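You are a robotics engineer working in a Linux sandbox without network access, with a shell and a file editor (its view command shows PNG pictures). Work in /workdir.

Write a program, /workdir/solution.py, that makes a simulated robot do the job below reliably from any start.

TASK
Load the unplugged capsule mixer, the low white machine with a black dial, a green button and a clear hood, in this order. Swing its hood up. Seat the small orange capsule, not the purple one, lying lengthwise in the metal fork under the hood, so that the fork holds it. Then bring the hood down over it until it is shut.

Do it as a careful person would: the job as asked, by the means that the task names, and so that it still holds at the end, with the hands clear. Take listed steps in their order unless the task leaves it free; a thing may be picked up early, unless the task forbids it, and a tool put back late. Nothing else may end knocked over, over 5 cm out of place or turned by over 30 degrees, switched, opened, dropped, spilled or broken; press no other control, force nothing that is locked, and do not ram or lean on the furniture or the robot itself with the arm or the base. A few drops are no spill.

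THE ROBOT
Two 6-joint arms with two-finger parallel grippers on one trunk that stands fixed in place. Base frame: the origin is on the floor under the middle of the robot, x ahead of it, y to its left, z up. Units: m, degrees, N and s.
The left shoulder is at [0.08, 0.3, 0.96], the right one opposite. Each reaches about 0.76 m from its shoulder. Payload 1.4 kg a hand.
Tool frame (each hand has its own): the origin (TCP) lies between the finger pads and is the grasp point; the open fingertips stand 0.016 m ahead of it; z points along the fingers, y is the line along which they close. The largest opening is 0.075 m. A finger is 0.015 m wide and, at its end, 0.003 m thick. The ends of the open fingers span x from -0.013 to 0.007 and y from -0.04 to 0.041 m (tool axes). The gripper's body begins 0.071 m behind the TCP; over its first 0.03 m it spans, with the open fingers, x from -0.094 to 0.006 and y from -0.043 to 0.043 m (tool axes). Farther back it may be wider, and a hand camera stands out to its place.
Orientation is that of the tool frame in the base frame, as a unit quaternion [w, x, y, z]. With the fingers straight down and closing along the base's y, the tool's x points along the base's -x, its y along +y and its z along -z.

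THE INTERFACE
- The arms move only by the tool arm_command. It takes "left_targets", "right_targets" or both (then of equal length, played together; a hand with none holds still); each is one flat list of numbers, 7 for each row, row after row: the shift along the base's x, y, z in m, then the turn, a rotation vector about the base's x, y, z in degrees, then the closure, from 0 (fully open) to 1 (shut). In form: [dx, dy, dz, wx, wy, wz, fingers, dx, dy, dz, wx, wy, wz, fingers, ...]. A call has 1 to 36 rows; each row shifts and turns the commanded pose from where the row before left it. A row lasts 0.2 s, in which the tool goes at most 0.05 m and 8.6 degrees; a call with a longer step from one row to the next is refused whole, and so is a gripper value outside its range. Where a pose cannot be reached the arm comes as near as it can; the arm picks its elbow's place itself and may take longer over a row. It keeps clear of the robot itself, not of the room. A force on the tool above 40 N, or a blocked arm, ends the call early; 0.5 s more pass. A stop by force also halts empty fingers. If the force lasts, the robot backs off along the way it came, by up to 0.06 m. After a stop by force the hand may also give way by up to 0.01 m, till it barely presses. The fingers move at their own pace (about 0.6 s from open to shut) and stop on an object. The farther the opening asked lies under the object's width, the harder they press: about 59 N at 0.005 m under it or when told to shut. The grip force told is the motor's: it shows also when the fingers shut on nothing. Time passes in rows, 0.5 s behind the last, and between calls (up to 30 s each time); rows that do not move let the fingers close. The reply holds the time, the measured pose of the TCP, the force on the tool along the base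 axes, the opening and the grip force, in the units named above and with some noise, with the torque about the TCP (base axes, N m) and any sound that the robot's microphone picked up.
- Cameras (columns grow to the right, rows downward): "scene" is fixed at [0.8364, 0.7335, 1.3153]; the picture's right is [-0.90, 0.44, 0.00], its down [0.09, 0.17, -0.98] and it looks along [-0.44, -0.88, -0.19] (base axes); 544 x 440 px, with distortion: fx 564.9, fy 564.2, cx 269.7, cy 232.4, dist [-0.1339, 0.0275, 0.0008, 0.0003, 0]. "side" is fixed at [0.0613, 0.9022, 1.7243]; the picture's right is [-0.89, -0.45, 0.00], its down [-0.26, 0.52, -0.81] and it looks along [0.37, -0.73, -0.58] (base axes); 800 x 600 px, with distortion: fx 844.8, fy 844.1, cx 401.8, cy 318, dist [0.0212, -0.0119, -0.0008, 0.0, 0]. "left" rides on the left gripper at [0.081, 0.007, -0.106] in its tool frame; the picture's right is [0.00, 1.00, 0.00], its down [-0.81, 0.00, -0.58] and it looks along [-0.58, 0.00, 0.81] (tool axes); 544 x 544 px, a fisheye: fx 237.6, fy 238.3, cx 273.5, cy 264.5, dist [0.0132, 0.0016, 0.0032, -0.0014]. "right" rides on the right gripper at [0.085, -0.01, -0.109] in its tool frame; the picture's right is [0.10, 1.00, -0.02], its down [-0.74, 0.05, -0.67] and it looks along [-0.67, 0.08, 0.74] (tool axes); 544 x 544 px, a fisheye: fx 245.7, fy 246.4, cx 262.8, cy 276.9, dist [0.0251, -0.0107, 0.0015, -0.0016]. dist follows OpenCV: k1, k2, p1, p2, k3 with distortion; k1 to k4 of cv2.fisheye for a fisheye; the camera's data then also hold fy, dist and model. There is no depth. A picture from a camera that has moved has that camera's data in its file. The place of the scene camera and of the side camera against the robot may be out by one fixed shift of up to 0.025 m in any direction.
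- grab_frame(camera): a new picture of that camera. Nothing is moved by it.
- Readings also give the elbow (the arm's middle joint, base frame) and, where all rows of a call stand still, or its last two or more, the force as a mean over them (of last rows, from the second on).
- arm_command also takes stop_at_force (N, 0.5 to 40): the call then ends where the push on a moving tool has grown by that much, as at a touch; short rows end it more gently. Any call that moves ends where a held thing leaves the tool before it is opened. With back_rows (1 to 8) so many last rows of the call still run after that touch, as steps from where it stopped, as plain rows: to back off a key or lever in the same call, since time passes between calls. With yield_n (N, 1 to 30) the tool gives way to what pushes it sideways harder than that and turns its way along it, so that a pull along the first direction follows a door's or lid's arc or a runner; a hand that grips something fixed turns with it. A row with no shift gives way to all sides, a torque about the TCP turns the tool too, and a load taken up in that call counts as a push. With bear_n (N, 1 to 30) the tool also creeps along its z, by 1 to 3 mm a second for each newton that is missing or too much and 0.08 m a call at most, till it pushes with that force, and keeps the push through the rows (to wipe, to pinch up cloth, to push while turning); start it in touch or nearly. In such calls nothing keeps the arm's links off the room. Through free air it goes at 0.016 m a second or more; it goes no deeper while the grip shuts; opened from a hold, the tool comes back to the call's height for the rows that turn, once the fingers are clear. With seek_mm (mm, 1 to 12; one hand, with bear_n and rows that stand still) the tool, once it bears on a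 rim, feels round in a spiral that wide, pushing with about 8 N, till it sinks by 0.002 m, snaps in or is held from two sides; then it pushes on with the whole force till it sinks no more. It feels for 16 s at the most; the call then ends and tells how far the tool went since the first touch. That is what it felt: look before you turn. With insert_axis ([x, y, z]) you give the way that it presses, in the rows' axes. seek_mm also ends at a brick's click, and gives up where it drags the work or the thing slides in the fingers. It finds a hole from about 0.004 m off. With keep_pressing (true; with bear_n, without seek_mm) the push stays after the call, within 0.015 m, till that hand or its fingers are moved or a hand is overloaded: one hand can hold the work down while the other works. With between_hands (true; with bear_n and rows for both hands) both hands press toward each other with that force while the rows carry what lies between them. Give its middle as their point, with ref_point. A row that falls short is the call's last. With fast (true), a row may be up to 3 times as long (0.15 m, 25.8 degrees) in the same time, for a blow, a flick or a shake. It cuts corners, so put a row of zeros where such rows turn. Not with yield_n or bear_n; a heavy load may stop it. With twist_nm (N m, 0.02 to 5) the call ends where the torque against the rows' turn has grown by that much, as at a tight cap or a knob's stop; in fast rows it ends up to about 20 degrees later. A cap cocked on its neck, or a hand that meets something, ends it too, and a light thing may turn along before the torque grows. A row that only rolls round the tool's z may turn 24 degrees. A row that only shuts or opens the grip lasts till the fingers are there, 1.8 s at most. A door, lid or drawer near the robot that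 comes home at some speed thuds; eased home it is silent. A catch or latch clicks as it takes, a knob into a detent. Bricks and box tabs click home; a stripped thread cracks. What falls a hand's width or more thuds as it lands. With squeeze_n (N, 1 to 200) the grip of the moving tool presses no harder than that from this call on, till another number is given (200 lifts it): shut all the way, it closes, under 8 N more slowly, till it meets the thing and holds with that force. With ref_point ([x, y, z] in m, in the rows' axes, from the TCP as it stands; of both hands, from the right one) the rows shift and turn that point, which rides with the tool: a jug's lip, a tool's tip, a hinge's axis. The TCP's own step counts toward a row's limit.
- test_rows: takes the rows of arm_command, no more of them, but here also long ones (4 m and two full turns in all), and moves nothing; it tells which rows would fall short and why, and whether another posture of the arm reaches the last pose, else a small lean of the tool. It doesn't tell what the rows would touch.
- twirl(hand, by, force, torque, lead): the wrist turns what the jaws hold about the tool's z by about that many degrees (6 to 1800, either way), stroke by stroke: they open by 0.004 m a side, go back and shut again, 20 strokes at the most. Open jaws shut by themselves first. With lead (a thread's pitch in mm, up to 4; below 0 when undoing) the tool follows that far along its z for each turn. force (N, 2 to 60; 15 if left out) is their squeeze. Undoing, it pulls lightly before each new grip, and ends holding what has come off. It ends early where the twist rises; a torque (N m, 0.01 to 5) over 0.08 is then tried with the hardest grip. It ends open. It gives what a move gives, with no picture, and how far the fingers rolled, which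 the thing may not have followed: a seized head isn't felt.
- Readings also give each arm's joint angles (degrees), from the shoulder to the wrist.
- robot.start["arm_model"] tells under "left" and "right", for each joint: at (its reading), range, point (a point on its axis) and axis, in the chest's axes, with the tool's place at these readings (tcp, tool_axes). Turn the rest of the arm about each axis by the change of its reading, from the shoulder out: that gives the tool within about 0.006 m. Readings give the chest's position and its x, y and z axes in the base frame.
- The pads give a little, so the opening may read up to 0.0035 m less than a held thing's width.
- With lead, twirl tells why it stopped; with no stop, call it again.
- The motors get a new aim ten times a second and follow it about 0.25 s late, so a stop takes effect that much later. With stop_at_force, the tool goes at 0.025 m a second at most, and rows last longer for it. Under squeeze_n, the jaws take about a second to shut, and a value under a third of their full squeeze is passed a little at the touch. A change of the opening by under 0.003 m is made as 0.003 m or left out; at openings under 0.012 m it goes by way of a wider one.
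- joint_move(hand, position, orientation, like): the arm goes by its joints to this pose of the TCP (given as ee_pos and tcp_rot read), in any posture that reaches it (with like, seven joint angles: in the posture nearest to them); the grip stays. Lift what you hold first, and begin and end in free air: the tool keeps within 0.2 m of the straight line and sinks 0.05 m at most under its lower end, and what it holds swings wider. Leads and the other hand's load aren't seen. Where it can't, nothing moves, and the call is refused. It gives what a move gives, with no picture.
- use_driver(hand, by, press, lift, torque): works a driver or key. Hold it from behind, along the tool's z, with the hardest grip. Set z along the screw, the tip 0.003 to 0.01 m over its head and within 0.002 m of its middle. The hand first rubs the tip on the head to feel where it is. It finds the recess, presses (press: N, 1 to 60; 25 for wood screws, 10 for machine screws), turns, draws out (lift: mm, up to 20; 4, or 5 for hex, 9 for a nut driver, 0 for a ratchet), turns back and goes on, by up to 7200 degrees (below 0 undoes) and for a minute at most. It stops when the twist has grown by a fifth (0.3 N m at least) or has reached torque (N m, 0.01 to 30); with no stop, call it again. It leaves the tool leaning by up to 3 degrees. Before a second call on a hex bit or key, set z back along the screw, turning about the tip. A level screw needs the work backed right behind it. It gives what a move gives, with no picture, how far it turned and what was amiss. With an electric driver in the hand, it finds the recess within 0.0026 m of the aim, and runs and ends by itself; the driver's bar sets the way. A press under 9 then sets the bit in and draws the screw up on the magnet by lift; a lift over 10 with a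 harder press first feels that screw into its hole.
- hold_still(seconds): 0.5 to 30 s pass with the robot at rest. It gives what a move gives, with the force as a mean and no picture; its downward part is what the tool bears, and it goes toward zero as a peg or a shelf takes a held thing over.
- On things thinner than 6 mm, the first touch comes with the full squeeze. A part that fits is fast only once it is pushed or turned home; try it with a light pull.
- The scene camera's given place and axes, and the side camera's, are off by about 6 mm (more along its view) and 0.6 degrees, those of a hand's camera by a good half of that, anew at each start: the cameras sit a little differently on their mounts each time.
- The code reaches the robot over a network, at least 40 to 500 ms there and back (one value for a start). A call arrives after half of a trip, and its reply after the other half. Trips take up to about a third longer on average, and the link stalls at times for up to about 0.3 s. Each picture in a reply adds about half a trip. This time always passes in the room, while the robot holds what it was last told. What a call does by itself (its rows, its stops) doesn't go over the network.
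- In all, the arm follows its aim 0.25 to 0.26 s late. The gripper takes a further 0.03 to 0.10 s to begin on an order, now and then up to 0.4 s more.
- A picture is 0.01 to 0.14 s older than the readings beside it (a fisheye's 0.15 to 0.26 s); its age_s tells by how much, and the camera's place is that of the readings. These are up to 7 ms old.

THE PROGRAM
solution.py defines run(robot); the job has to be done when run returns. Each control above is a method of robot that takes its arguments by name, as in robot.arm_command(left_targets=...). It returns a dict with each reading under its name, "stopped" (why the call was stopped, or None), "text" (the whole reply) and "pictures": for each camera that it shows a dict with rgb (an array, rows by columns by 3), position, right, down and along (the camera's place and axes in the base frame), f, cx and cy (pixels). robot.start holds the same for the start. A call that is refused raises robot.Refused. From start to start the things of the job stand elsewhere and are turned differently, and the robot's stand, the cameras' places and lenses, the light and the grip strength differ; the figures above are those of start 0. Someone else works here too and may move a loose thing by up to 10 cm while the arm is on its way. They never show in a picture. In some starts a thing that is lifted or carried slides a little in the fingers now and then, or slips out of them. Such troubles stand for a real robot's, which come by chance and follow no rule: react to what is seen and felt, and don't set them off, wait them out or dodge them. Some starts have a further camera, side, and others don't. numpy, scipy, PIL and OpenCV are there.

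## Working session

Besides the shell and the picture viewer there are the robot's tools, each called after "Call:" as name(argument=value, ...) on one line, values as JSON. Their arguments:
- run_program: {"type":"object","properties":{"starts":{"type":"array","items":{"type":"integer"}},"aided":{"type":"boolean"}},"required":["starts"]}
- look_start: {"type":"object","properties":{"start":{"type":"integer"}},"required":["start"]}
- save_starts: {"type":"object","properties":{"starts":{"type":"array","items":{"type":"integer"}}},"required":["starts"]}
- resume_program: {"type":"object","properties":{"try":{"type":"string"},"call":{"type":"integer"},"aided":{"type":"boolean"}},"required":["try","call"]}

Start 0 reads:
t: 0.0
left_ee_pos: [0.3972, 0.3028, 0.884]
left_tcp_rot: [0.002, 0.0, 1.0, 0.003]
left_wrist_force: [0.0, 0.6, 0.4]
left_torque: [0.01, 0.0, -0.01]
left_grip_width: 0.075
left_gripper_force: 0.1
left_joint angles: [-0.3, 26.6, 0.0, 93.6, 59.6, 90.3, -0.3]
left_elbow: [0.1978, 0.3008, 1.1959]
right_ee_pos: [0.3938, -0.2971, 0.8842]
right_tcp_rot: [-0.007, -0.005, 1.0, 0.003]
right_wrist_force: [-0.1, -0.2, -0.3]
right_torque: [0.02, 0.01, 0.01]
right_grip_width: 0.075
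right_gripper_force: 0.0
right_joint angles: [0.3, 26.9, 0.0, 93.4, 60.6, 89.6, -0.3]
right_elbow: [0.199, -0.2988, 1.1961]
chest position: [-0.0, -0.0001, 0.9601]
chest axes: [[1.0, 0.0, 0.0], [0.0, 1.0, 0.0], [0.0, 0.0, 1.0]]
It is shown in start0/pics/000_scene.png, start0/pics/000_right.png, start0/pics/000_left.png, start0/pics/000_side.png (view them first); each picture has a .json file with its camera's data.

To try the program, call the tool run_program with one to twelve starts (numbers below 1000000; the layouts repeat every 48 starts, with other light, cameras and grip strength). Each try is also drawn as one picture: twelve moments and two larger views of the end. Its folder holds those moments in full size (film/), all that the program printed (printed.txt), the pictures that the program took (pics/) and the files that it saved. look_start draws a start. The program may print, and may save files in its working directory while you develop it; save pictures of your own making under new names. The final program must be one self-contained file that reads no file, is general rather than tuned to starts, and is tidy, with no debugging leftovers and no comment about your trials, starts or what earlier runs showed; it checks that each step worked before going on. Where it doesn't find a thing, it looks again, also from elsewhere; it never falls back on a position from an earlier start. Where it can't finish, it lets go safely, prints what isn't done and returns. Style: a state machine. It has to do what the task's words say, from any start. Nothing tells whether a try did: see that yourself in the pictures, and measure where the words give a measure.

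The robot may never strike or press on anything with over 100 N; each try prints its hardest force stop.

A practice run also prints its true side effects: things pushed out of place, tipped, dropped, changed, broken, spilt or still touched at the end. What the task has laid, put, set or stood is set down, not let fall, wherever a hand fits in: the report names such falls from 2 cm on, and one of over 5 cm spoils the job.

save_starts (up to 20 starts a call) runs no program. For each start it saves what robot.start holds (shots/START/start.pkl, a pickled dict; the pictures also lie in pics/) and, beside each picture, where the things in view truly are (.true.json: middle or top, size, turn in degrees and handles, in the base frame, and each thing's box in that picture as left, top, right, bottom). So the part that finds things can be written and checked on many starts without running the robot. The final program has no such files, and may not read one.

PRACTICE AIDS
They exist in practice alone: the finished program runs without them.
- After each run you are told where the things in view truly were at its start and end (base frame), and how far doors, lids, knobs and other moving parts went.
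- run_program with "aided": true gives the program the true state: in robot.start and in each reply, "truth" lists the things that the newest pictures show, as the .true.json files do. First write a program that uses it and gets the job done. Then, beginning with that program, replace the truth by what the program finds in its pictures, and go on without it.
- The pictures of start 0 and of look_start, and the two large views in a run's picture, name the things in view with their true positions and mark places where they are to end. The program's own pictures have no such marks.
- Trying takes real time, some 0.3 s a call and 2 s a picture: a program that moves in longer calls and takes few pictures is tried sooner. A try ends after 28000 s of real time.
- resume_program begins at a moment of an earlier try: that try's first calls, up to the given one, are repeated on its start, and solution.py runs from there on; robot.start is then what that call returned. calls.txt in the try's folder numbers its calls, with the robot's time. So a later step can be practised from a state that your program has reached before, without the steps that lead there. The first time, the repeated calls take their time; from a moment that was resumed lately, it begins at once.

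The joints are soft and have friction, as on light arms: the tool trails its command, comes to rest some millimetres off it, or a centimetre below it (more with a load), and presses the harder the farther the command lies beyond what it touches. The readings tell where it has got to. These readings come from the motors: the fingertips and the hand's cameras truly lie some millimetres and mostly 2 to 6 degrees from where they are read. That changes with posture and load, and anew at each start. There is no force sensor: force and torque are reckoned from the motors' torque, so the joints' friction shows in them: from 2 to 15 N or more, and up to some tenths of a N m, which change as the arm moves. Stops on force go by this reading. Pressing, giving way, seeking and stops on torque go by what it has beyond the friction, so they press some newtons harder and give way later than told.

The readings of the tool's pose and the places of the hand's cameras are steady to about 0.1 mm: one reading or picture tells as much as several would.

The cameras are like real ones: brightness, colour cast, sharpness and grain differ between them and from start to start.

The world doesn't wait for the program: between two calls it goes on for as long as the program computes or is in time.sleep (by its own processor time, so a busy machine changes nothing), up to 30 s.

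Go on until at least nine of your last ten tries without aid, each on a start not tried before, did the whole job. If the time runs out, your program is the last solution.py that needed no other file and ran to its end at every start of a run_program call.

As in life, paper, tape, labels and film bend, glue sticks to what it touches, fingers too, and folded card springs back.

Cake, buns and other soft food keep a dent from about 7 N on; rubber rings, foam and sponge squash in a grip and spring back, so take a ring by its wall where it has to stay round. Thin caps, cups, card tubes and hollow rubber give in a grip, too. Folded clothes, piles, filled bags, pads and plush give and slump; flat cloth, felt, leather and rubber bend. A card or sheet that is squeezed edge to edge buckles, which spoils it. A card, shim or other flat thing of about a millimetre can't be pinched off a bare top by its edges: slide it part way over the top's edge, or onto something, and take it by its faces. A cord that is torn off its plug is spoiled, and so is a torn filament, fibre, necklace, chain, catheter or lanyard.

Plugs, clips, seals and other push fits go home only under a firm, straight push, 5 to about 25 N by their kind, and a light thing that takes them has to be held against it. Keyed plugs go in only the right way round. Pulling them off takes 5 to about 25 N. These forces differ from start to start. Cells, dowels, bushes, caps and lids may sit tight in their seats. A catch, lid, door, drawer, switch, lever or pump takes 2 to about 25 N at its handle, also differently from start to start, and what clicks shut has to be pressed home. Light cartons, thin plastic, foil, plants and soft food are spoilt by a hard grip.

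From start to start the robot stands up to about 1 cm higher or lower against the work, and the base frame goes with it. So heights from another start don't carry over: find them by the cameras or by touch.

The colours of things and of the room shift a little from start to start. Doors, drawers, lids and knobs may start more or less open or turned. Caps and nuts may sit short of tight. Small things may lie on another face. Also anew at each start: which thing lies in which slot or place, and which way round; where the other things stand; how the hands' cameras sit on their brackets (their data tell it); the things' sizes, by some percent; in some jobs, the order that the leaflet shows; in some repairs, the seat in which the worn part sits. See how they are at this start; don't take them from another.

```bash
cd /workdir; ls -laR . | head -50; cat start0/pics/*.json; nproc; python3 -V; pip list 2>/dev/null | head -80
```

```text
.:
total 16
drwxr-xr-x  4 agent agent 4096 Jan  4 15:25 .
drwxr-xr-x 22 root  root  4096 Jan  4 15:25 ..
drwxr-xr-x  2 agent agent 4096 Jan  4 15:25 pics
drwxr-xr-x  3 agent agent 4096 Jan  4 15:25 start0

./pics:
total 8
drwxr-xr-x 2 agent agent 4096 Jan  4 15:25 .
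drwxr-xr-x 4 agent agent 4096 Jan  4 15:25 ..

./start0:
total 12
drwxr-xr-x 3 agent agent 4096 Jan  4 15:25 .
drwxr-xr-x 4 agent agent 4096 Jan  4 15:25 ..
drwxr-xr-x 2 agent agent 4096 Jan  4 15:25 pics

./start0/pics:
total 1720
drwxr-xr-x 2 agent agent   4096 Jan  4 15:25 .
drwxr-xr-x 3 agent agent   4096 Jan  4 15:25 ..
-rw-r--r-- 1 agent agent    267 Jan  1  1970 000_left.json
-rw-r--r-- 1 agent agent 326193 Jan  1  1970 000_left.png
-rw-r--r-- 1 agent agent    275 Jan  1  1970 000_right.json
-rw-r--r-- 1 agent agent 352743 Jan  1  1970 000_right.png
-rw-r--r-- 1 agent agent    276 Jan  1  1970 000_scene.json
-rw-r--r-- 1 agent agent 345541 Jan  1  1970 000_scene.png
-rw-r--r-- 1 agent agent    275 Jan  1  1970 000_side.json
-rw-r--r-- 1 agent agent 703912 Jan  1  1970 000_side.png
{"position": [0.316, 0.3099, 0.99], "right": [-0.0008, 1.0, 0.0069], "down": [0.809, -0.0034, 0.5879], "along": [0.5879, 0.006, -0.8089], "f": 237.6, "cx": 273.5, "cy": 264.5, "fy": 238.3, "dist": [0.0132, 0.0016, 0.0032, -0.0014], "model": "fisheye", "age_s": 0.202}{"position": [0.3101, -0.3084, 0.995], "right": [-0.1065, 0.9938, 0.0323], "down": [0.7458, 0.0583, 0.6637], "along": [0.6577, 0.0948, -0.7473], "f": 245.7, "cx": 262.8, "cy": 276.9, "fy": 246.4, "dist": [0.0251, -0.0107, 0.0015, -0.0016], "model": "fisheye", "age_s": 0.214}{"position": [0.8364, 0.7335, 1.3153], "right": [-0.8959, 0.4443, 0.0], "down": [0.0856, 0.1727, -0.9812], "along": [-0.4359, -0.8791, -0.1928], "f": 564.9, "cx": 269.7, "cy": 232.4, "fy": 564.2, "dist": [-0.1339, 0.0275, 0.0008, 0.0003, 0], "model": "radial", "age_s": 0.017}{"position": [0.0613, 0.9022, 1.7243], "right": [-0.8926, -0.4509, 0.0], "down": [-0.2624, 0.5193, -0.8133], "along": [0.3668, -0.7259, -0.5818], "f": 844.8, "cx": 401.8, "cy": 318.0,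 "fy": 844.1, "dist": [0.0212, -0.0119, -0.0008, 0.0, 0], "model": "radial", "age_s": 0.021}2
Python 3.13.15
```

View /workdir/start0/pics/000_scene.png

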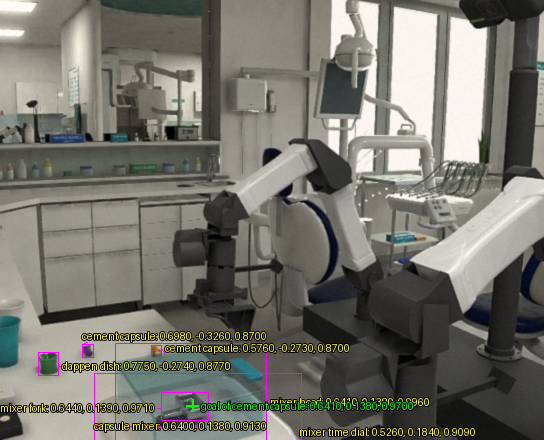

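View /workdir/start0/pics/000_right.png

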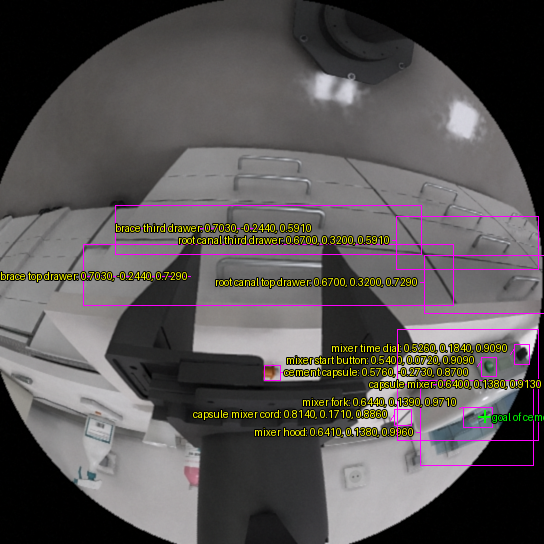

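View /workdir/start0/pics/000_left.png

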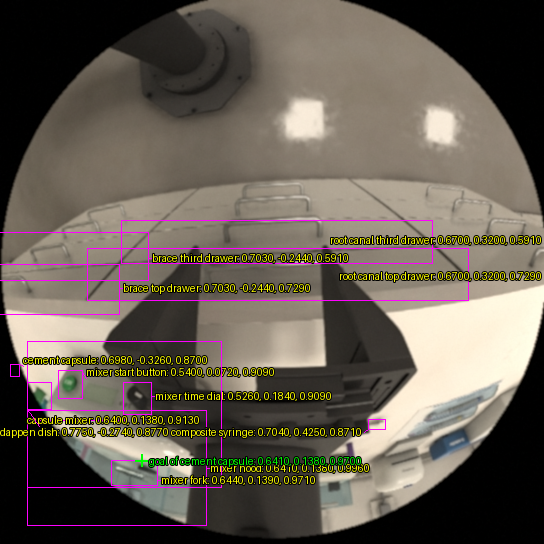

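View /workdir/start0/pics/000_side.png

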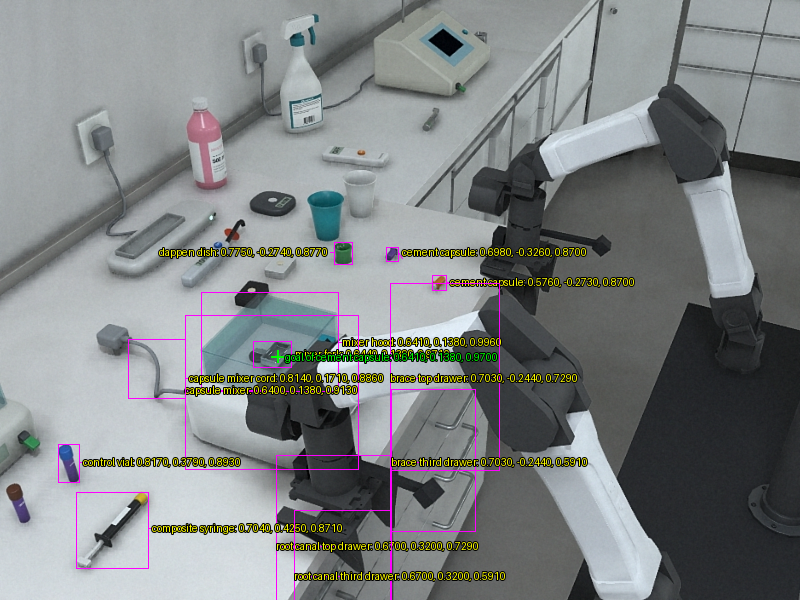

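Call:
save_starts(starts=[0,1,2,3,4,5,6,7,8,9,10,11,12,13,14,15,16,17,18,19])

```text
shots/0: start.pkl, pics/000_scene.true.json, pics/000_right.true.json, pics/000_left.true.json, pics/000_side.true.json
shots/1: start.pkl, pics/000_scene.true.json, pics/000_right.true.json, pics/000_left.true.json, pics/000_side.true.json
shots/2: start.pkl, pics/000_scene.true.json, pics/000_right.true.json, pics/000_left.true.json, pics/000_side.true.json
shots/3: start.pkl, pics/000_scene.true.json, pics/000_right.true.json, pics/000_left.true.json, pics/000_side.true.json
shots/4: start.pkl, pics/000_scene.true.json, pics/000_right.true.json, pics/000_left.true.json, pics/000_side.true.json
shots/5: start.pkl, pics/000_scene.true.json, pics/000_right.true.json, pics/000_left.true.json, pics/000_side.true.json
shots/6: start.pkl, pics/000_scene.true.json, pics/000_right.true.json, pics/000_left.true.json, pics/000_side.true.json
shots/7: start.pkl, pics/000_scene.true.json, pics/000_right.true.json, pics/000_left.true.json, pics/000_side.true.json
shots/8: start.pkl, pics/000_scene.true.json, pics/000_right.true.json, pics/000_left.true.json, pics/000_side.true.json
shots/9: start.pkl, pics/000_scene.true.json, pics/000_right.true.json, pics/000_left.true.json, pics/000_side.true.json
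shots/10: start.pkl, pics/000_scene.true.json, pics/000_right.true.json, pics/000_left.true.json, pics/000_side.true.json
shots/11: start.pkl, pics/000_scene.true.json, pics/000_right.true.json, pics/000_left.true.json, pics/000_side.true.json
shots/12: start.pkl, pics/000_scene.true.json, pics/000_right.true.json, pics/000_left.true.json, pics/000_side.true.json
shots/13: start.pkl, pics/000_scene.true.json, pics/000_right.true.json, pics/000_left.true.json, pics/000_side.true.json
shots/14: start.pkl, pics/000_scene.true.json, pics/000_right.true.json, pics/000_left.true.json, pics/000_side.true.json
shots/15: start.pkl, pics/000_scene.true.json, pics/000_right.true.json, pics/000_left.true.json, pics/000_side.true.json
shots/16: start.pkl, pics/000_scene.true.json, pics/000_right.true.json, pics/000_left.true.json, pics/000_side.true.json
shots/17: start.pkl, pics/000_scene.true.json, pics/000_right.true.json, pics/000_left.true.json, pics/000_side.true.json
shots/18: start.pkl, pics/000_scene.true.json, pics/000_right.true.json, pics/000_left.true.json, pics/000_side.true.json
shots/19: start.pkl, pics/000_scene.true.json, pics/000_right.true.json, pics/000_left.true.json, pics/000_side.true.json
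```

```bash
cd /workdir; ls shots/0 shots/0/pics; cat shots/0/pics/000_side.true.json; echo; python3 -c "
import pickle
s=pickle.load(open('shots/0/start.pkl','rb'))
for k,v in s.items():
    if k=='pictures':
        for c,p in v.items(): print(c,{a:(b if a!='rgb' else b.shape) for a,b in p.items()})
    else: print(k,':',v)
"; python3 -c "
import cv2,scipy,numpy; print(cv2.__version__,scipy.__version__,numpy.__version__)
import importlib
for m in ['torch','sklearn','skimage','matplotlib','mujoco','numba','jax']:
    try: importlib.import_module(m); print(m,'ok')
    except Exception as e: print(m,'no')
"; which gcc g++ cc; free -g
```

```text
shots/0:
pics
start.pkl

shots/0/pics:
000_left.json
000_left.png
000_left.true.json
000_right.json
000_right.png
000_right.true.json
000_scene.json
000_scene.png
000_scene.true.json
000_side.json
000_side.png
000_side.true.json
{"time_s": 0.0, "things": [{"name": "mixer hood", "centre": [0.641, 0.138, 0.996], "handles": [[0.568, 0.134, 1.003]], "moves": "turns", "axis": [-0.06, 1.0, 0.0], "pivot": [0.713, 0.143, 0.962], "now": -0.0, "shut_open": [0.0, 100.0], "box": [201, 292, 338, 391]}, {"name": "cement capsule", "centre": [0.576, -0.273, 0.87], "size": [0.033, 0.014, 0.014], "yaw": 85.0, "tilt": 0, "foot_top_z": [0.863, 0.877], "box": [432, 275, 446, 290]}, {"name": "mixer fork inside", "top": [0.641, 0.138, 0.97], "size": [0.039, 0.02], "yaw": -87.0}, {"name": "mixer time dial", "centre": [0.526, 0.184, 0.909], "handles": [[0.524, 0.184, 0.909]], "moves": "turns", "axis": [1.0, 0.06, 0.0], "pivot": [0.536, 0.184, 0.909], "now": 0.0, "shut_open": [0.0, 140.0]}, {"name": "mixer start button", "centre": [0.54, 0.072, 0.909], "handles": [[0.537, 0.072, 0.909]], "moves": "slides", "axis": [1.0, 0.06, 0.0], "now": -0.0, "shut_open":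 [0.0, 0.003]}, {"name": "capsule mixer", "centre": [0.64, 0.138, 0.913], "size": [0.21, 0.202, 0.1], "yaw": -87.0, "tilt": 0, "foot_top_z": [0.863, 0.963], "box": [185, 315, 358, 469]}, {"name": "cement capsule", "centre": [0.698, -0.326, 0.87], "size": [0.033, 0.014, 0.014], "yaw": -87.0, "tilt": 0, "foot_top_z": [0.863, 0.877], "box": [386, 247, 398, 261]}, {"name": "mixer fork", "centre": [0.644, 0.139, 0.971], "moves": "slides", "axis": [0.06, -1.0, 0.0], "now": 0.0, "shut_open": [-0.005, 0.005], "box": [253, 341, 291, 367]}, {"name": "root canal top drawer", "centre": [0.67, 0.32, 0.729], "handles": [[0.466, 0.309, 0.765]], "moves": "slides", "axis": [-1.0, -0.06, 0.0], "now": 0.0, "shut_open": [0.0, 0.36], "box": [276, 455, 390, 638]}, {"name": "composite syringe", "centre": [0.704, 0.425, 0.871], "size": [0.12, 0.018, 0.015], "yaw": -87.0, "tilt": 0, "foot_top_z": [0.863, 0.878], "box": [76, 492, 148, 568]}, {"name": "brace top drawer", "centre": [0.703, -0.244, 0.729], "handles": [[0.499, -0.256, 0.765]], "moves": "slides", "axis": [-1.0, -0.06, 0.0], "now": -0.0, "shut_open": [0.0, 0.36], "box": [390, 283, 499, 470]}, {"name": "dappen dish", "centre": [0.775, -0.274, 0.877], "size": [0.036, 0.036, 0.028], "yaw": -87.0, "tilt": 0, "foot_top_z": [0.863, 0.891], "box": [334, 242, 352, 264]}, {"name": "root canal third drawer", "centre": [0.67, 0.32, 0.591], "handles": [[0.466, 0.309, 0.627]], "moves": "slides", "axis": [-1.0, -0.06, 0.0], "now": 0.0, "shut_open": [0.0, 0.36], "box": [294, 510, 391, 638]}, {"name": "control vial", "centre": [0.817, 0.379, 0.893], "size": [0.017, 0.017, 0.059], "yaw": -87.0, "tilt": 0, "foot_top_z": [0.863, 0.922], "box": [58, 444, 79, 482]}, {"name": "brace third drawer", "centre": [0.703, -0.244, 0.591], "handles": [[0.499, -0.256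, 0.627]], "moves": "slides", "axis": [-1.0, -0.06, 0.0], "now": 0.0, "shut_open": [0.0, 0.36], "box": [391, 389, 475, 531]}, {"name": "capsule mixer cord", "centre": [0.814, 0.171, 0.886], "corners": [[0.932, 0.136, 0.896], [0.763, 0.211, 0.91], [0.746, 0.135, 0.884], [0.932, 0.136, 0.896]], "top_z": 0.911, "box": [128, 339, 185, 398]}]}
stopped : None
text : t: 0.0
left_ee_pos: [0.3972, 0.3028, 0.884]
left_tcp_rot: [0.002, 0.0, 1.0, 0.003]
left_wrist_force: [0.0, 0.6, 0.4]
left_torque: [0.01, 0.0, -0.01]
left_grip_width: 0.075
left_gripper_force: 0.1
left_joint angles: [-0.3, 26.6, 0.0, 93.6, 59.6, 90.3, -0.3]
left_elbow: [0.1978, 0.3008, 1.1959]
right_ee_pos: [0.3938, -0.2971, 0.8842]
right_tcp_rot: [-0.007, -0.005, 1.0, 0.003]
right_wrist_force: [-0.1, -0.2, -0.3]
right_torque: [0.02, 0.01, 0.01]
right_grip_width: 0.075
right_gripper_force: 0.0
right_joint angles: [0.3, 26.9, 0.0, 93.4, 60.6, 89.6, -0.3]
right_elbow: [0.199, -0.2988, 1.1961]
chest position: [-0.0, -0.0001, 0.9601]
chest axes: [[1.0, 0.0, 0.0], [0.0, 1.0, 0.0], [0.0, 0.0, 1.0]]
t : 0.0
left_ee_pos : [0.3972, 0.3028, 0.884]
left_tcp_rot : [0.002, 0.0, 1.0, 0.003]
left_wrist_force : [0.0, 0.6, 0.4]
left_torque : [0.01, 0.0, -0.01]
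left_grip_width : 0.075
left_gripper_force : 0.1
left_joint angles : [-0.3, 26.6, 0.0, 93.6, 59.6, 90.3, -0.3]
left_elbow : [0.1978, 0.3008, 1.1959]
right_ee_pos : [0.3938, -0.2971, 0.8842]
right_tcp_rot : [-0.007, -0.005, 1.0, 0.003]
right_wrist_force : [-0.1, -0.2, -0.3]
right_torque : [0.02, 0.01, 0.01]
right_grip_width : 0.075
right_gripper_force : 0.0
right_joint angles : [0.3, 26.9, 0.0, 93.4, 60.6, 89.6, -0.3]
right_elbow : [0.199, -0.2988, 1.1961]
chest position : [-0.0, -0.0001, 0.9601]
chest axes : [[1.0, 0.0, 0.0], [0.0, 1.0, 0.0], [0.0, 0.0, 1.0]]
scene {'position': array([0.8364, 0.7335, 1.3153]), 'right': array([-0.8959,  0.4443,  0.    ]), 'down': array([ 0.0856,  0.1727, -0.9812]), 'along': array([-0.4359, -0.8791, -0.1928]), 'f': 564.9, 'cx': 269.7, 'cy': 232.4, 'fy': 564.2, 'dist': array([-0.1339,  0.0275,  0.0008,  0.0003,  0.    ]), 'model': 'radial', 'age_s': 0.017, 'rgb': (440, 544, 3)}
right {'position': array([ 0.3101, -0.3084,  0.995 ]), 'right': array([-0.1065,  0.9938,  0.0323]), 'down': array([0.7458, 0.0583, 0.6637]), 'along': array([ 0.6577,  0.0948, -0.7473]), 'f': 245.7, 'cx': 262.8, 'cy': 276.9, 'fy': 246.4, 'dist': array([ 0.0251, -0.0107,  0.0015, -0.0016]), 'model': 'fisheye', 'age_s': 0.214, 'rgb': (544, 544, 3)}
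left {'position': array([0.316 , 0.3099, 0.99  ]), 'right': array([-8.0e-04,  1.0e+00,  6.9e-03]), 'down': array([ 0.809 , -0.0034,  0.5879]), 'along': array([ 0.5879,  0.006 , -0.8089]), 'f': 237.6, 'cx': 273.5, 'cy': 264.5, 'fy': 238.3, 'dist': array([ 0.0132,  0.0016,  0.0032, -0.0014]), 'model': 'fisheye', 'age_s': 0.202, 'rgb': (544, 544, 3)}
side {'position': array([0.0613, 0.9022, 1.7243]), 'right': array([-0.8926, -0.4509,  0.    ]), 'down': array([-0.2624,  0.5193, -0.8133]), 'along': array([ 0.3668, -0.7259, -0.5818]), 'f': 844.8, 'cx': 401.8, 'cy': 318.0, 'fy': 844.1, 'dist': array([ 0.0212, -0.0119, -0.0008,  0.    ,  0.    ]), 'model': 'radial', 'age_s': 0.021, 'rgb': (600, 800, 3)}
arm_model : {'left': {'at': [-0.28, 26.6, 0.0, 93.59, 59.59, 90.32, -0.32], 'range': [[-148.0, 173.0], [-88.0, 118.0], [0.0, 0.0], [2.0, 175.0], [-88.0, 88.0], [2.0, 178.0], [-118.0, 118.0]], 'point': [[0.06, 0.3, -0.0409], [0.08, 0.3001, 0.0], [0.08, 0.3001, 0.0], [0.1982, 0.3006, 0.2361], [0.4402, 0.3018, 0.1647], [0.4799, 0.302, 0.0908], [0.4406, 0.302, 0.0554]], 'axis': [[0.0, 0.0, -1.0], [-0.0048, 1.0, 0.0], [0.0, 0.0, 0.0], [-0.0048, 1.0, 0.0], [-0.0048, 1.0, 0.0], [1.0, 0.0048, 0.0037], [-0.0037, -0.0056, 1.0]], 'slides': [False, False, False, False, False, False, False], 'tcp': [0.397, 0.3028, -0.0758], 'tool_axes': [[-1.0, 0.0008, -0.0037], [0.0008, 1.0, 0.0056], [0.0037, 0.0056, -1.0]]}, 'right': {'at': [0.33, 26.86, 0.0, 93.39, 60.57, 89.63, -0.31], 'range': [[-148.0, 173.0], [-88.0, 118.0], [0.0, 0.0], [2.0, 175.0], [-88.0, 88.0], [2.0, 178.0], [-118.0, 118.0]], 'point': [[0.06, -0.3, -0.0409], [0.08, -0.2999, 0.0], [0.08, -0.2999, 0.0], [0.1993, -0.2992, 0.2355], [0.4411, -0.2978, 0.1639], [0.4796, -0.2976, 0.0894], [0.4396, -0.2976, 0.0547]], 'axis': [[0.0, 0.0, 1.0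], [-0.0058, 1.0, 0.0], [0.0, 0.0, 0.0], [-0.0058, 1.0, 0.0], [-0.0058, 1.0, 0.0], [-0.9999, -0.0058, 0.0143], [-0.0143, 0.0064, -0.9999]], 'slides': [False, False, False, False, False, False, False], 'tcp': [0.3937, -0.2972, -0.0757], 'tool_axes': [[-0.9998, -0.0111, 0.0142], [-0.011, 0.9999, 0.0066], [-0.0143, 0.0064, -0.9999]]}}
4.12.0 1.16.1 2.3.5
torch no
sklearn no
skimage no
matplotlib no
mujoco ok
numba no
jax no
               total        used        free      shared  buff/cache   available
Mem:               3           0           3           0           0           3
Swap:              0           0           0which: no gcc in (/usr/local/sbin:/usr/local/bin:/usr/sbin:/usr/bin:/sbin:/bin)
which: no g++ in (/usr/local/sbin:/usr/local/bin:/usr/sbin:/usr/bin:/sbin:/bin)
which: no cc in (/usr/local/sbin:/usr/local/bin:/usr/sbin:/usr/bin:/sbin:/bin)
```

```bash
cd /workdir; mkdir -p tools; cat > tools/tr.py <<'E'
import json,glob,sys,pickle,numpy as np
def things(s):
    out={}
    for f in sorted(glob.glob(f'/workdir/shots/{s}/pics/*.true.json')):
        for t in json.load(open(f))['things']:
            k=(t['name'],tuple(t.get('centre',t.get('top',[]))))
            out.setdefault(k,(t,[]))[1].append(f.split('_')[-1].split('.')[0])
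    return list(out.values())
if __name__=='__main__':
  for s in map(int,sys.argv[1:]):
    st=pickle.load(open(f'/workdir/shots/{s}/start.pkl','rb'))
    print('---',s,list(st['pictures']),st['left_ee_pos'],st['right_ee_pos'],'scene',st['pictures']['scene']['position'])
    for t,c in things(s):
        if t['name'] in('cement capsule','capsule mixer','mixer hood','mixer fork inside'):
            print('  ',{k:v for k,v in t.items() if k not in('box','moves','shut_open')},c)
E
python3 tools/tr.py $(seq 0 19)
```

```text
--- 0 ['scene', 'right', 'left', 'side'] [0.3972, 0.3028, 0.884] [0.3938, -0.2971, 0.8842] scene [0.8364 0.7335 1.3153]
   {'name': 'mixer hood', 'centre': [0.641, 0.138, 0.996], 'handles': [[0.568, 0.134, 1.003]], 'axis': [-0.06, 1.0, 0.0], 'pivot': [0.713, 0.143, 0.962], 'now': -0.0} ['left', 'right', 'scene', 'side']
   {'name': 'cement capsule', 'centre': [0.576, -0.273, 0.87], 'size': [0.033, 0.014, 0.014], 'yaw': 85.0, 'tilt': 0, 'foot_top_z': [0.863, 0.877]} ['left', 'right', 'scene', 'side']
   {'name': 'mixer fork inside', 'top': [0.641, 0.138, 0.97], 'size': [0.039, 0.02], 'yaw': -87.0} ['left', 'right', 'scene', 'side']
   {'name': 'capsule mixer', 'centre': [0.64, 0.138, 0.913], 'size': [0.21, 0.202, 0.1], 'yaw': -87.0, 'tilt': 0, 'foot_top_z': [0.863, 0.963]} ['left', 'right', 'scene', 'side']
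   {'name': 'cement capsule', 'centre': [0.698, -0.326, 0.87], 'size': [0.033, 0.014, 0.014], 'yaw': -87.0, 'tilt': 0, 'foot_top_z': [0.863, 0.877]} ['left', 'right', 'scene', 'side']
--- 1 ['scene', 'right', 'left', 'side'] [0.3972, 0.3026, 0.8848] [0.397, -0.2991, 0.8841] scene [0.9273 0.6689 1.4317]
   {'name': 'mixer hood', 'centre': [0.64, 0.167, 0.992], 'handles': [[0.566, 0.158, 0.999]], 'axis': [-0.12, 0.99, 0.0], 'pivot': [0.711, 0.176, 0.958], 'now': -0.0} ['left', 'right', 'scene', 'side']
   {'name': 'cement capsule', 'centre': [0.597, -0.108, 0.866], 'size': [0.033, 0.014, 0.014], 'yaw': -6.0, 'tilt': 0, 'foot_top_z': [0.859, 0.873]} ['left', 'right', 'scene', 'side']
   {'name': 'mixer fork inside', 'top': [0.639, 0.167, 0.966], 'size': [0.039, 0.02], 'yaw': -83.0} ['left', 'right', 'scene', 'side']
   {'name': 'cement capsule', 'centre': [0.523, -0.17, 0.866], 'size': [0.033, 0.014, 0.014], 'yaw': -83.0, 'tilt': 0, 'foot_top_z': [0.859, 0.873]} ['left', 'right', 'scene', 'side']
   {'name': 'capsule mixer', 'centre': [0.638, 0.167, 0.909], 'size': [0.21, 0.202, 0.1], 'yaw': -83.0, 'tilt': 0, 'foot_top_z': [0.859, 0.959]} ['left', 'right', 'scene', 'side']
--- 2 ['scene', 'right', 'left', 'side'] [0.3931, 0.3004, 0.888] [0.3975, -0.2995, 0.8842] scene [1.0354 0.5345 1.4339]
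   {'name': 'mixer hood', 'centre': [0.634, 0.105, 1.001], 'handles': [[0.561, 0.105, 1.008]], 'axis': [0.0, 1.0, 0.0], 'pivot': [0.707, 0.105, 0.967], 'now': -0.0} ['left', 'right', 'scene', 'side']
   {'name': 'cement capsule', 'centre': [0.612, -0.176, 0.875], 'size': [0.033, 0.014, 0.014], 'yaw': -148.0, 'tilt': 0, 'foot_top_z': [0.868, 0.882]} ['left', 'right', 'scene', 'side']
   {'name': 'mixer fork inside', 'top': [0.634, 0.105, 0.975], 'size': [0.039, 0.02], 'yaw': -90.0} ['left', 'right', 'scene', 'side']
   {'name': 'cement capsule', 'centre': [0.664, -0.178, 0.875], 'size': [0.033, 0.014, 0.014], 'yaw': -90.0, 'tilt': 0, 'foot_top_z': [0.868, 0.882]} ['left', 'right', 'scene', 'side']
   {'name': 'capsule mixer', 'centre': [0.633, 0.105, 0.918], 'size': [0.21, 0.202, 0.1], 'yaw': -90.0, 'tilt': 0, 'foot_top_z': [0.868, 0.968]} ['left', 'right', 'scene', 'side']
--- 3 ['scene', 'right', 'left', 'side'] [0.3978, 0.3028, 0.886] [0.3977, -0.302, 0.8843] scene [ 1.0314 -0.5575  1.3825]
   {'name': 'mixer hood', 'centre': [0.628, 0.083, 0.994], 'handles': [[0.554, 0.078, 1.001]], 'axis': [-0.07, 1.0, 0.0], 'pivot': [0.7, 0.088, 0.96], 'now': -0.0} ['left', 'right', 'scene', 'side']
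   {'name': 'cement capsule', 'centre': [0.595, -0.133, 0.868], 'size': [0.033, 0.014, 0.014], 'yaw': -77.0, 'tilt': 0, 'foot_top_z': [0.861, 0.875]} ['left', 'right', 'scene', 'side']
   {'name': 'mixer fork inside', 'top': [0.627, 0.083, 0.968], 'size': [0.039, 0.02], 'yaw': -86.0} ['left', 'right', 'scene', 'side']
   {'name': 'cement capsule', 'centre': [0.57, -0.242, 0.868], 'size': [0.033, 0.014, 0.014], 'yaw': -86.0, 'tilt': 0, 'foot_top_z': [0.861, 0.875]} ['left', 'right', 'scene', 'side']
   {'name': 'capsule mixer', 'centre': [0.626, 0.083, 0.911], 'size': [0.21, 0.202, 0.1], 'yaw': -86.0, 'tilt': 0, 'foot_top_z': [0.861, 0.961]} ['left', 'right', 'scene', 'side']
--- 4 ['scene', 'right', 'left', 'side'] [0.3051, 0.3009, 0.8851] [0.3977, -0.2999, 0.8845] scene [1.0118 0.5614 1.4078]
   {'name': 'mixer hood', 'centre': [0.59, 0.185, 0.99], 'handles': [[0.517, 0.179, 0.997]], 'axis': [-0.08, 1.0, 0.0], 'pivot': [0.662, 0.19, 0.956], 'now': -0.0} ['left', 'right', 'scene', 'side']
   {'name': 'cement capsule', 'centre': [0.541, -0.015, 0.864], 'size': [0.033, 0.014, 0.014], 'yaw': 151.0, 'tilt': 0, 'foot_top_z': [0.857, 0.871]} ['left', 'right', 'scene', 'side']
   {'name': 'mixer fork inside', 'top': [0.589, 0.185, 0.964], 'size': [0.039, 0.02], 'yaw': -85.0} ['left', 'right', 'scene', 'side']
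   {'name': 'cement capsule', 'centre': [0.652, -0.213, 0.864], 'size': [0.033, 0.014, 0.014], 'yaw': -85.0, 'tilt': 0, 'foot_top_z': [0.857, 0.871]} ['left', 'right', 'scene', 'side']
   {'name': 'capsule mixer', 'centre': [0.588, 0.184, 0.907], 'size': [0.21, 0.202, 0.1], 'yaw': -85.0, 'tilt': 0, 'foot_top_z': [0.857, 0.957]} ['left', 'right', 'scene', 'side']
--- 5 ['scene', 'right', 'left', 'side'] [0.3983, 0.2994, 0.8855] [0.3938, -0.3008, 0.8844] scene [1.0395 0.589  1.329 ]
   {'name': 'mixer hood', 'centre': [0.634, 0.144, 0.983], 'handles': [[0.561, 0.138, 0.99]], 'axis': [-0.08, 1.0, 0.0], 'pivot': [0.706, 0.15, 0.949], 'now': -0.0} ['left', 'right', 'scene', 'side']
   {'name': 'cement capsule', 'centre': [0.576, -0.108, 0.857], 'size': [0.033, 0.014, 0.014], 'yaw': 145.0, 'tilt': 0, 'foot_top_z': [0.85, 0.864]} ['left', 'right', 'scene', 'side']
   {'name': 'mixer fork inside', 'top': [0.634, 0.144, 0.957], 'size': [0.039, 0.02], 'yaw': -85.0} ['left', 'right', 'scene', 'side']
   {'name': 'capsule mixer', 'centre': [0.633, 0.144, 0.9], 'size': [0.21, 0.202, 0.1], 'yaw': -85.0, 'tilt': 0, 'foot_top_z': [0.85, 0.95]} ['left', 'right', 'scene', 'side']
   {'name': 'cement capsule', 'centre': [0.693, -0.215, 0.857], 'size': [0.033, 0.014, 0.014], 'yaw': -85.0, 'tilt': 0, 'foot_top_z': [0.85, 0.864]} ['left', 'right', 'scene', 'side']
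--- 6 ['scene', 'right', 'left', 'side'] [0.3969, 0.2977, 0.8852] [0.3972, -0.2971, 0.8843] scene [1.1045 0.5222 1.2809]
   {'name': 'mixer hood', 'centre': [0.65, 0.14, 0.998], 'handles': [[0.576, 0.143, 1.005]], 'axis': [0.03, 1.0, 0.0], 'pivot': [0.722, 0.138, 0.964], 'now': -0.0} ['left', 'right', 'scene', 'side']
   {'name': 'cement capsule', 'centre': [0.546, -0.132, 0.872], 'size': [0.033, 0.014, 0.014], 'yaw': 134.0, 'tilt': 0, 'foot_top_z': [0.865, 0.879]} ['left', 'right', 'scene', 'side']
   {'name': 'mixer fork inside', 'top': [0.649, 0.14, 0.972], 'size': [0.039, 0.02], 'yaw': -92.0} ['left', 'right', 'scene', 'side']
   {'name': 'cement capsule', 'centre': [0.666, -0.273, 0.872], 'size': [0.033, 0.014, 0.014], 'yaw': -92.0, 'tilt': 0, 'foot_top_z': [0.865, 0.879]} ['left', 'right', 'scene', 'side']
   {'name': 'capsule mixer', 'centre': [0.648, 0.14, 0.915], 'size': [0.21, 0.202, 0.1], 'yaw': -92.0, 'tilt': 0, 'foot_top_z': [0.865, 0.965]} ['left', 'right', 'scene', 'side']
--- 7 ['scene', 'right', 'left', 'side'] [0.396, 0.2999, 0.8863] [0.3972, -0.3031, 0.8843] scene [0.4868 0.7286 1.4387]
   {'name': 'mixer hood', 'centre': [0.65, 0.034, 0.988], 'handles': [[0.576, 0.043, 0.995]], 'axis': [0.12, 0.99, 0.0], 'pivot': [0.721, 0.025, 0.954], 'now': -0.0} ['left', 'right', 'scene', 'side']
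   {'name': 'cement capsule', 'centre': [0.487, -0.073, 0.862], 'size': [0.033, 0.014, 0.014], 'yaw': 138.0, 'tilt': 0, 'foot_top_z': [0.855, 0.869]} ['left', 'right', 'scene', 'side']
   {'name': 'mixer fork inside', 'top': [0.649, 0.034, 0.962], 'size': [0.039, 0.02], 'yaw': -97.0} ['left', 'right', 'scene', 'side']
   {'name': 'cement capsule', 'centre': [0.481, -0.269, 0.862], 'size': [0.033, 0.014, 0.014], 'yaw': -97.0, 'tilt': 0, 'foot_top_z': [0.855, 0.869]} ['left', 'right', 'scene', 'side']
   {'name': 'capsule mixer', 'centre': [0.648, 0.034, 0.905], 'size': [0.21, 0.202, 0.1], 'yaw': -97.0, 'tilt': 0, 'foot_top_z': [0.855, 0.955]} ['left', 'right', 'scene', 'side']
--- 8 ['scene', 'right', 'left', 'side'] [0.3966, 0.2974, 0.8856] [0.3964, -0.2995, 0.8845] scene [ 1.0411 -0.5153  1.3986]
   {'name': 'mixer hood', 'centre': [0.616, 0.144, 0.995], 'handles': [[0.542, 0.144, 1.003]], 'axis': [0.0, 1.0, 0.0], 'pivot': [0.688, 0.144, 0.962], 'now': -0.0} ['left', 'right', 'scene', 'side']
   {'name': 'cement capsule', 'centre': [0.583, -0.026, 0.87], 'size': [0.033, 0.014, 0.014], 'yaw': -102.0, 'tilt': 0, 'foot_top_z': [0.863, 0.877]} ['left', 'right', 'scene', 'side']
   {'name': 'mixer fork inside', 'top': [0.615, 0.144, 0.97], 'size': [0.039, 0.02], 'yaw': -90.0} ['left', 'right', 'scene', 'side']
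   {'name': 'cement capsule', 'centre': [0.476, -0.176, 0.87], 'size': [0.033, 0.014, 0.014], 'yaw': -90.0, 'tilt': 0, 'foot_top_z': [0.863, 0.877]} ['left', 'right', 'scene', 'side']
   {'name': 'capsule mixer', 'centre': [0.614, 0.144, 0.913], 'size': [0.21, 0.202, 0.1], 'yaw': -90.0, 'tilt': 0, 'foot_top_z': [0.863, 0.963]} ['left', 'right', 'scene', 'side']
--- 9 ['scene', 'right', 'left', 'side'] [0.3978, 0.2984, 0.8848] [0.3962, -0.2991, 0.8843] scene [0.9659 0.6473 1.2969]
   {'name': 'mixer hood', 'centre': [0.634, 0.133, 0.983], 'handles': [[0.56, 0.132, 0.991]], 'axis': [-0.02, 1.0, 0.0], 'pivot': [0.706, 0.134, 0.95], 'now': -0.0} ['left', 'right', 'scene', 'side']
   {'name': 'cement capsule', 'centre': [0.71, -0.113, 0.858], 'size': [0.033, 0.014, 0.014], 'yaw': -84.0, 'tilt': 0, 'foot_top_z': [0.851, 0.865]} ['left', 'right', 'scene', 'side']
   {'name': 'mixer fork inside', 'top': [0.633, 0.133, 0.958], 'size': [0.039, 0.02], 'yaw': -89.0} ['left', 'right', 'scene', 'side']
   {'name': 'cement capsule', 'centre': [0.627, -0.187, 0.858], 'size': [0.033, 0.014, 0.014], 'yaw': -89.0, 'tilt': 0, 'foot_top_z': [0.851, 0.865]} ['left', 'right', 'scene', 'side']
   {'name': 'capsule mixer', 'centre': [0.632, 0.133, 0.901], 'size': [0.21, 0.202, 0.1], 'yaw': -89.0, 'tilt': 0, 'foot_top_z': [0.851, 0.951]} ['left', 'right', 'scene', 'side']
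--- 10 ['scene', 'right', 'left', 'side'] [0.3947, 0.2992, 0.8888] [0.3977, -0.297, 0.8843] scene [0.9916 0.5984 1.4022]
   {'name': 'mixer hood', 'centre': [0.617, 0.206, 0.987], 'handles': [[0.543, 0.199, 0.995]], 'axis': [-0.1, 0.99, 0.0], 'pivot': [0.689, 0.214, 0.954], 'now': -0.0} ['left', 'right', 'scene', 'side']
   {'name': 'cement capsule', 'centre': [0.591, -0.082, 0.862], 'size': [0.033, 0.014, 0.014], 'yaw': -51.0, 'tilt': 0, 'foot_top_z': [0.855, 0.869]} ['left', 'right', 'scene', 'side']
   {'name': 'mixer fork inside', 'top': [0.616, 0.206, 0.962], 'size': [0.039, 0.02], 'yaw': -84.0} ['left', 'right', 'scene', 'side']
   {'name': 'capsule mixer', 'centre': [0.615, 0.206, 0.905], 'size': [0.21, 0.202, 0.1], 'yaw': -84.0, 'tilt': 0, 'foot_top_z': [0.855, 0.955]} ['left', 'right', 'scene', 'side']
   {'name': 'cement capsule', 'centre': [0.688, -0.197, 0.862], 'size': [0.033, 0.014, 0.014], 'yaw': -84.0, 'tilt': 0, 'foot_top_z': [0.855, 0.869]} ['left', 'right', 'scene', 'side']
--- 11 ['scene', 'right', 'left', 'side'] [0.3989, 0.2989, 0.8852] [0.398, -0.302, 0.8842] scene [0.9374 0.6087 1.4111]
   {'name': 'mixer hood', 'centre': [0.651, 0.159, 0.985], 'handles': [[0.578, 0.166, 0.992]], 'axis': [0.09, 1.0, 0.0], 'pivot': [0.723, 0.153, 0.951], 'now': -0.0} ['left', 'right', 'scene', 'side']
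   {'name': 'cement capsule', 'centre': [0.638, -0.136, 0.859], 'size': [0.033, 0.014, 0.014], 'yaw': 144.0, 'tilt': 0, 'foot_top_z': [0.852, 0.866]} ['left', 'right', 'scene', 'side']
   {'name': 'mixer fork inside', 'top': [0.65, 0.159, 0.959], 'size': [0.039, 0.02], 'yaw': -95.0} ['left', 'right', 'scene', 'side']
   {'name': 'cement capsule', 'centre': [0.642, -0.254, 0.859], 'size': [0.033, 0.014, 0.014], 'yaw': -95.0, 'tilt': 0, 'foot_top_z': [0.852, 0.866]} ['left', 'right', 'scene', 'side']
   {'name': 'capsule mixer', 'centre': [0.649, 0.159, 0.902], 'size': [0.21, 0.202, 0.1], 'yaw': -95.0, 'tilt': 0, 'foot_top_z': [0.852, 0.952]} ['left', 'right', 'scene', 'side']
--- 12 ['scene', 'right', 'left', 'side'] [0.398, 0.3017, 0.8861] [0.3988, -0.3005, 0.8845] scene [ 1.131  -0.8737  1.5029]
   {'name': 'mixer hood', 'centre': [0.63, 0.079, 0.991], 'handles': [[0.556, 0.073, 0.998]], 'axis': [-0.08, 1.0, 0.0], 'pivot': [0.702, 0.084, 0.957], 'now': -0.0} ['left', 'right', 'scene', 'side']
   {'name': 'cement capsule', 'centre': [0.529, -0.086, 0.865], 'size': [0.033, 0.014, 0.014], 'yaw': -164.0, 'tilt': 0, 'foot_top_z': [0.858, 0.872]} ['left', 'right', 'scene', 'side']
   {'name': 'mixer fork inside', 'top': [0.629, 0.079, 0.965], 'size': [0.039, 0.02], 'yaw': -85.0} ['left', 'right', 'scene', 'side']
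   {'name': 'cement capsule', 'centre': [0.556, -0.249, 0.865], 'size': [0.033, 0.014, 0.014], 'yaw': -85.0, 'tilt': 0, 'foot_top_z': [0.858, 0.872]} ['left', 'right', 'scene', 'side']
   {'name': 'capsule mixer', 'centre': [0.628, 0.079, 0.908], 'size': [0.21, 0.202, 0.1], 'yaw': -85.0, 'tilt': 0, 'foot_top_z': [0.858, 0.958]} ['left', 'right', 'scene', 'side']
--- 13 ['scene', 'right', 'left', 'side'] [0.3986, 0.3008, 0.886] [0.3951, -0.302, 0.8867] scene [ 0.6121 -0.9882  1.3158]
   {'name': 'mixer hood', 'centre': [0.608, -0.287, 0.984], 'handles': [[0.551, -0.241, 0.991]], 'axis': [0.63, 0.77, 0.0], 'pivot': [0.664, -0.333, 0.95], 'now': -0.0} ['left', 'right', 'scene', 'side']
   {'name': 'cement capsule', 'centre': [0.514, -0.512, 0.858], 'size': [0.033, 0.014, 0.014], 'yaw': 160.0, 'tilt': 0, 'foot_top_z': [0.851, 0.865]} ['left', 'right', 'scene', 'side']
   {'name': 'mixer fork inside', 'top': [0.608, -0.287, 0.958], 'size': [0.039, 0.02], 'yaw': -129.0} ['left', 'right', 'scene', 'side']
   {'name': 'capsule mixer', 'centre': [0.607, -0.286, 0.901], 'size': [0.21, 0.202, 0.1], 'yaw': -129.0, 'tilt': 0, 'foot_top_z': [0.851, 0.951]} ['left', 'right', 'scene', 'side']
   {'name': 'cement capsule', 'centre': [0.513, -0.624, 0.858], 'size': [0.033, 0.014, 0.014], 'yaw': -129.0, 'tilt': 0, 'foot_top_z': [0.851, 0.865]} ['left', 'right', 'scene', 'side']
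--- 14 ['scene', 'right', 'left', 'side'] [0.397, 0.3013, 0.8837] [0.3944, -0.3006, 0.8843] scene [0.4735 0.7652 1.4037]
   {'name': 'mixer hood', 'centre': [0.629, 0.03, 0.99], 'handles': [[0.555, 0.027, 0.997]], 'axis': [-0.05, 1.0, 0.0], 'pivot': [0.701, 0.034, 0.956], 'now': -0.0} ['left', 'right', 'scene', 'side']
   {'name': 'cement capsule', 'centre': [0.568, -0.234, 0.864], 'size': [0.033, 0.014, 0.014], 'yaw': -20.0, 'tilt': 0, 'foot_top_z': [0.857, 0.871]} ['left', 'right', 'scene', 'side']
   {'name': 'mixer fork inside', 'top': [0.628, 0.03, 0.964], 'size': [0.039, 0.02], 'yaw': -87.0} ['left', 'right', 'scene', 'side']
   {'name': 'cement capsule', 'centre': [0.672, -0.256, 0.864], 'size': [0.033, 0.014, 0.014], 'yaw': -87.0, 'tilt': 0, 'foot_top_z': [0.857, 0.871]} ['left', 'right', 'scene', 'side']
   {'name': 'capsule mixer', 'centre': [0.627, 0.03, 0.907], 'size': [0.21, 0.202, 0.1], 'yaw': -87.0, 'tilt': 0, 'foot_top_z': [0.857, 0.957]} ['left', 'right', 'scene', 'side']
--- 15 ['scene', 'right', 'left', 'side'] [0.3974, 0.2989, 0.8852] [0.3979, -0.2999, 0.8844] scene [1.0629 0.5682 1.2773]
   {'name': 'mixer hood', 'centre': [0.651, 0.108, 0.984], 'handles': [[0.578, 0.112, 0.991]], 'axis': [0.05, 1.0, 0.0], 'pivot': [0.723, 0.104, 0.95], 'now': -0.0} ['left', 'right', 'scene', 'side']
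   {'name': 'cement capsule', 'centre': [0.594, -0.131, 0.858], 'size': [0.033, 0.014, 0.014], 'yaw': -148.0, 'tilt': 0, 'foot_top_z': [0.851, 0.865]} ['left', 'right', 'scene', 'side']
   {'name': 'mixer fork inside', 'top': [0.65, 0.108, 0.958], 'size': [0.039, 0.02], 'yaw': -93.0} ['left', 'right', 'scene', 'side']
   {'name': 'cement capsule', 'centre': [0.66, -0.265, 0.858], 'size': [0.033, 0.014, 0.014], 'yaw': -93.0, 'tilt': 0, 'foot_top_z': [0.851, 0.865]} ['left', 'right', 'scene', 'side']
   {'name': 'capsule mixer', 'centre': [0.649, 0.108, 0.901], 'size': [0.21, 0.202, 0.1], 'yaw': -93.0, 'tilt': 0, 'foot_top_z': [0.851, 0.951]} ['left', 'right', 'scene', 'side']
--- 16 ['scene', 'right', 'left', 'side'] [0.3982, 0.3031, 0.8851] [0.3991, -0.2975, 0.8841] scene [ 1.0321 -0.5598  1.4001]
   {'name': 'mixer hood', 'centre': [0.654, 0.137, 0.993], 'handles': [[0.58, 0.141, 1.0]], 'axis': [0.05, 1.0, 0.0], 'pivot': [0.726, 0.134, 0.959], 'now': -0.0} ['left', 'right', 'scene', 'side']
   {'name': 'cement capsule', 'centre': [0.553, -0.111, 0.867], 'size': [0.033, 0.014, 0.014], 'yaw': -3.0, 'tilt': 0, 'foot_top_z': [0.86, 0.874]} ['left', 'right', 'scene', 'side']
   {'name': 'mixer fork inside', 'top': [0.653, 0.137, 0.967], 'size': [0.039, 0.02], 'yaw': -93.0} ['left', 'right', 'scene', 'side']
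   {'name': 'cement capsule', 'centre': [0.494, -0.176, 0.867], 'size': [0.033, 0.014, 0.014], 'yaw': -93.0, 'tilt': 0, 'foot_top_z': [0.86, 0.874]} ['left', 'right', 'scene', 'side']
   {'name': 'capsule mixer', 'centre': [0.652, 0.137, 0.91], 'size': [0.21, 0.202, 0.1], 'yaw': -93.0, 'tilt': 0, 'foot_top_z': [0.86, 0.96]} ['left', 'right', 'scene', 'side']
--- 17 ['scene', 'right', 'left', 'side'] [0.3982, 0.2998, 0.8855] [0.3988, -0.2974, 0.8842] scene [ 0.3541 -0.0856  1.8995]
   {'name': 'mixer hood', 'centre': [0.608, 0.2, 0.987], 'handles': [[0.534, 0.196, 0.994]], 'axis': [-0.06, 1.0, 0.0], 'pivot': [0.68, 0.205, 0.953], 'now': -0.0} ['left', 'right', 'scene', 'side']
   {'name': 'cement capsule', 'centre': [0.648, -0.012, 0.861], 'size': [0.033, 0.014, 0.014], 'yaw': -39.0, 'tilt': 0, 'foot_top_z': [0.854, 0.868]} ['left', 'right', 'scene', 'side']
   {'name': 'mixer fork inside', 'top': [0.607, 0.2, 0.961], 'size': [0.039, 0.02], 'yaw': -86.0} ['left', 'right', 'scene', 'side']
   {'name': 'capsule mixer', 'centre': [0.606, 0.2, 0.904], 'size': [0.21, 0.202, 0.1], 'yaw': -86.0, 'tilt': 0, 'foot_top_z': [0.854, 0.954]} ['left', 'right', 'scene', 'side']
   {'name': 'cement capsule', 'centre': [0.706, -0.115, 0.861], 'size': [0.033, 0.014, 0.014], 'yaw': -86.0, 'tilt': 0, 'foot_top_z': [0.854, 0.868]} ['left', 'right', 'scene', 'side']
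--- 18 ['scene', 'right', 'left', 'side'] [0.3935, 0.2981, 0.8913] [0.3936, -0.2971, 0.884] scene [1.0958 0.5146 1.3983]
   {'name': 'mixer hood', 'centre': [0.639, 0.169, 0.984], 'handles': [[0.566, 0.163, 0.991]], 'axis': [-0.08, 1.0, 0.0], 'pivot': [0.711, 0.175, 0.95], 'now': -0.0} ['left', 'right', 'scene', 'side']
   {'name': 'cement capsule', 'centre': [0.693, -0.073, 0.858], 'size': [0.033, 0.014, 0.014], 'yaw': -24.0, 'tilt': 0, 'foot_top_z': [0.851, 0.865]} ['left', 'right', 'scene', 'side']
   {'name': 'mixer fork inside', 'top': [0.639, 0.169, 0.958], 'size': [0.039, 0.02], 'yaw': -85.0} ['left', 'right', 'scene', 'side']
   {'name': 'capsule mixer', 'centre': [0.638, 0.169, 0.901], 'size': [0.21, 0.202, 0.1], 'yaw': -85.0, 'tilt': 0, 'foot_top_z': [0.851, 0.951]} ['left', 'right', 'scene', 'side']
   {'name': 'cement capsule', 'centre': [0.811, -0.138, 0.858], 'size': [0.033, 0.014, 0.014], 'yaw': -85.0, 'tilt': 0, 'foot_top_z': [0.851, 0.865]} ['left', 'right', 'scene', 'side']
--- 19 ['scene', 'right', 'left', 'side'] [0.3964, 0.2987, 0.8837] [0.3972, -0.2994, 0.884] scene [0.9555 0.5492 1.4296]
   {'name': 'mixer hood', 'centre': [0.621, 0.093, 0.992], 'handles': [[0.548, 0.099, 0.999]], 'axis': [0.09, 1.0, 0.0], 'pivot': [0.693, 0.086, 0.958], 'now': -0.0} ['left', 'right', 'scene', 'side']
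   {'name': 'cement capsule', 'centre': [0.488, -0.159, 0.866], 'size': [0.033, 0.014, 0.014], 'yaw': -166.0, 'tilt': 0, 'foot_top_z': [0.859, 0.873]} ['left', 'right', 'scene', 'side']
   {'name': 'mixer fork inside', 'top': [0.62, 0.093, 0.966], 'size': [0.039, 0.02], 'yaw': -95.0} ['left', 'right', 'scene', 'side']
   {'name': 'cement capsule', 'centre': [0.442, -0.213, 0.866], 'size': [0.033, 0.014, 0.014], 'yaw': -95.0, 'tilt': 0, 'foot_top_z': [0.859, 0.873]} ['left', 'right', 'scene', 'side']
   {'name': 'capsule mixer', 'centre': [0.619, 0.093, 0.91], 'size': [0.21, 0.202, 0.1], 'yaw': -95.0, 'tilt': 0, 'foot_top_z': [0.859, 0.96]} ['left', 'right', 'scene', 'side']
```

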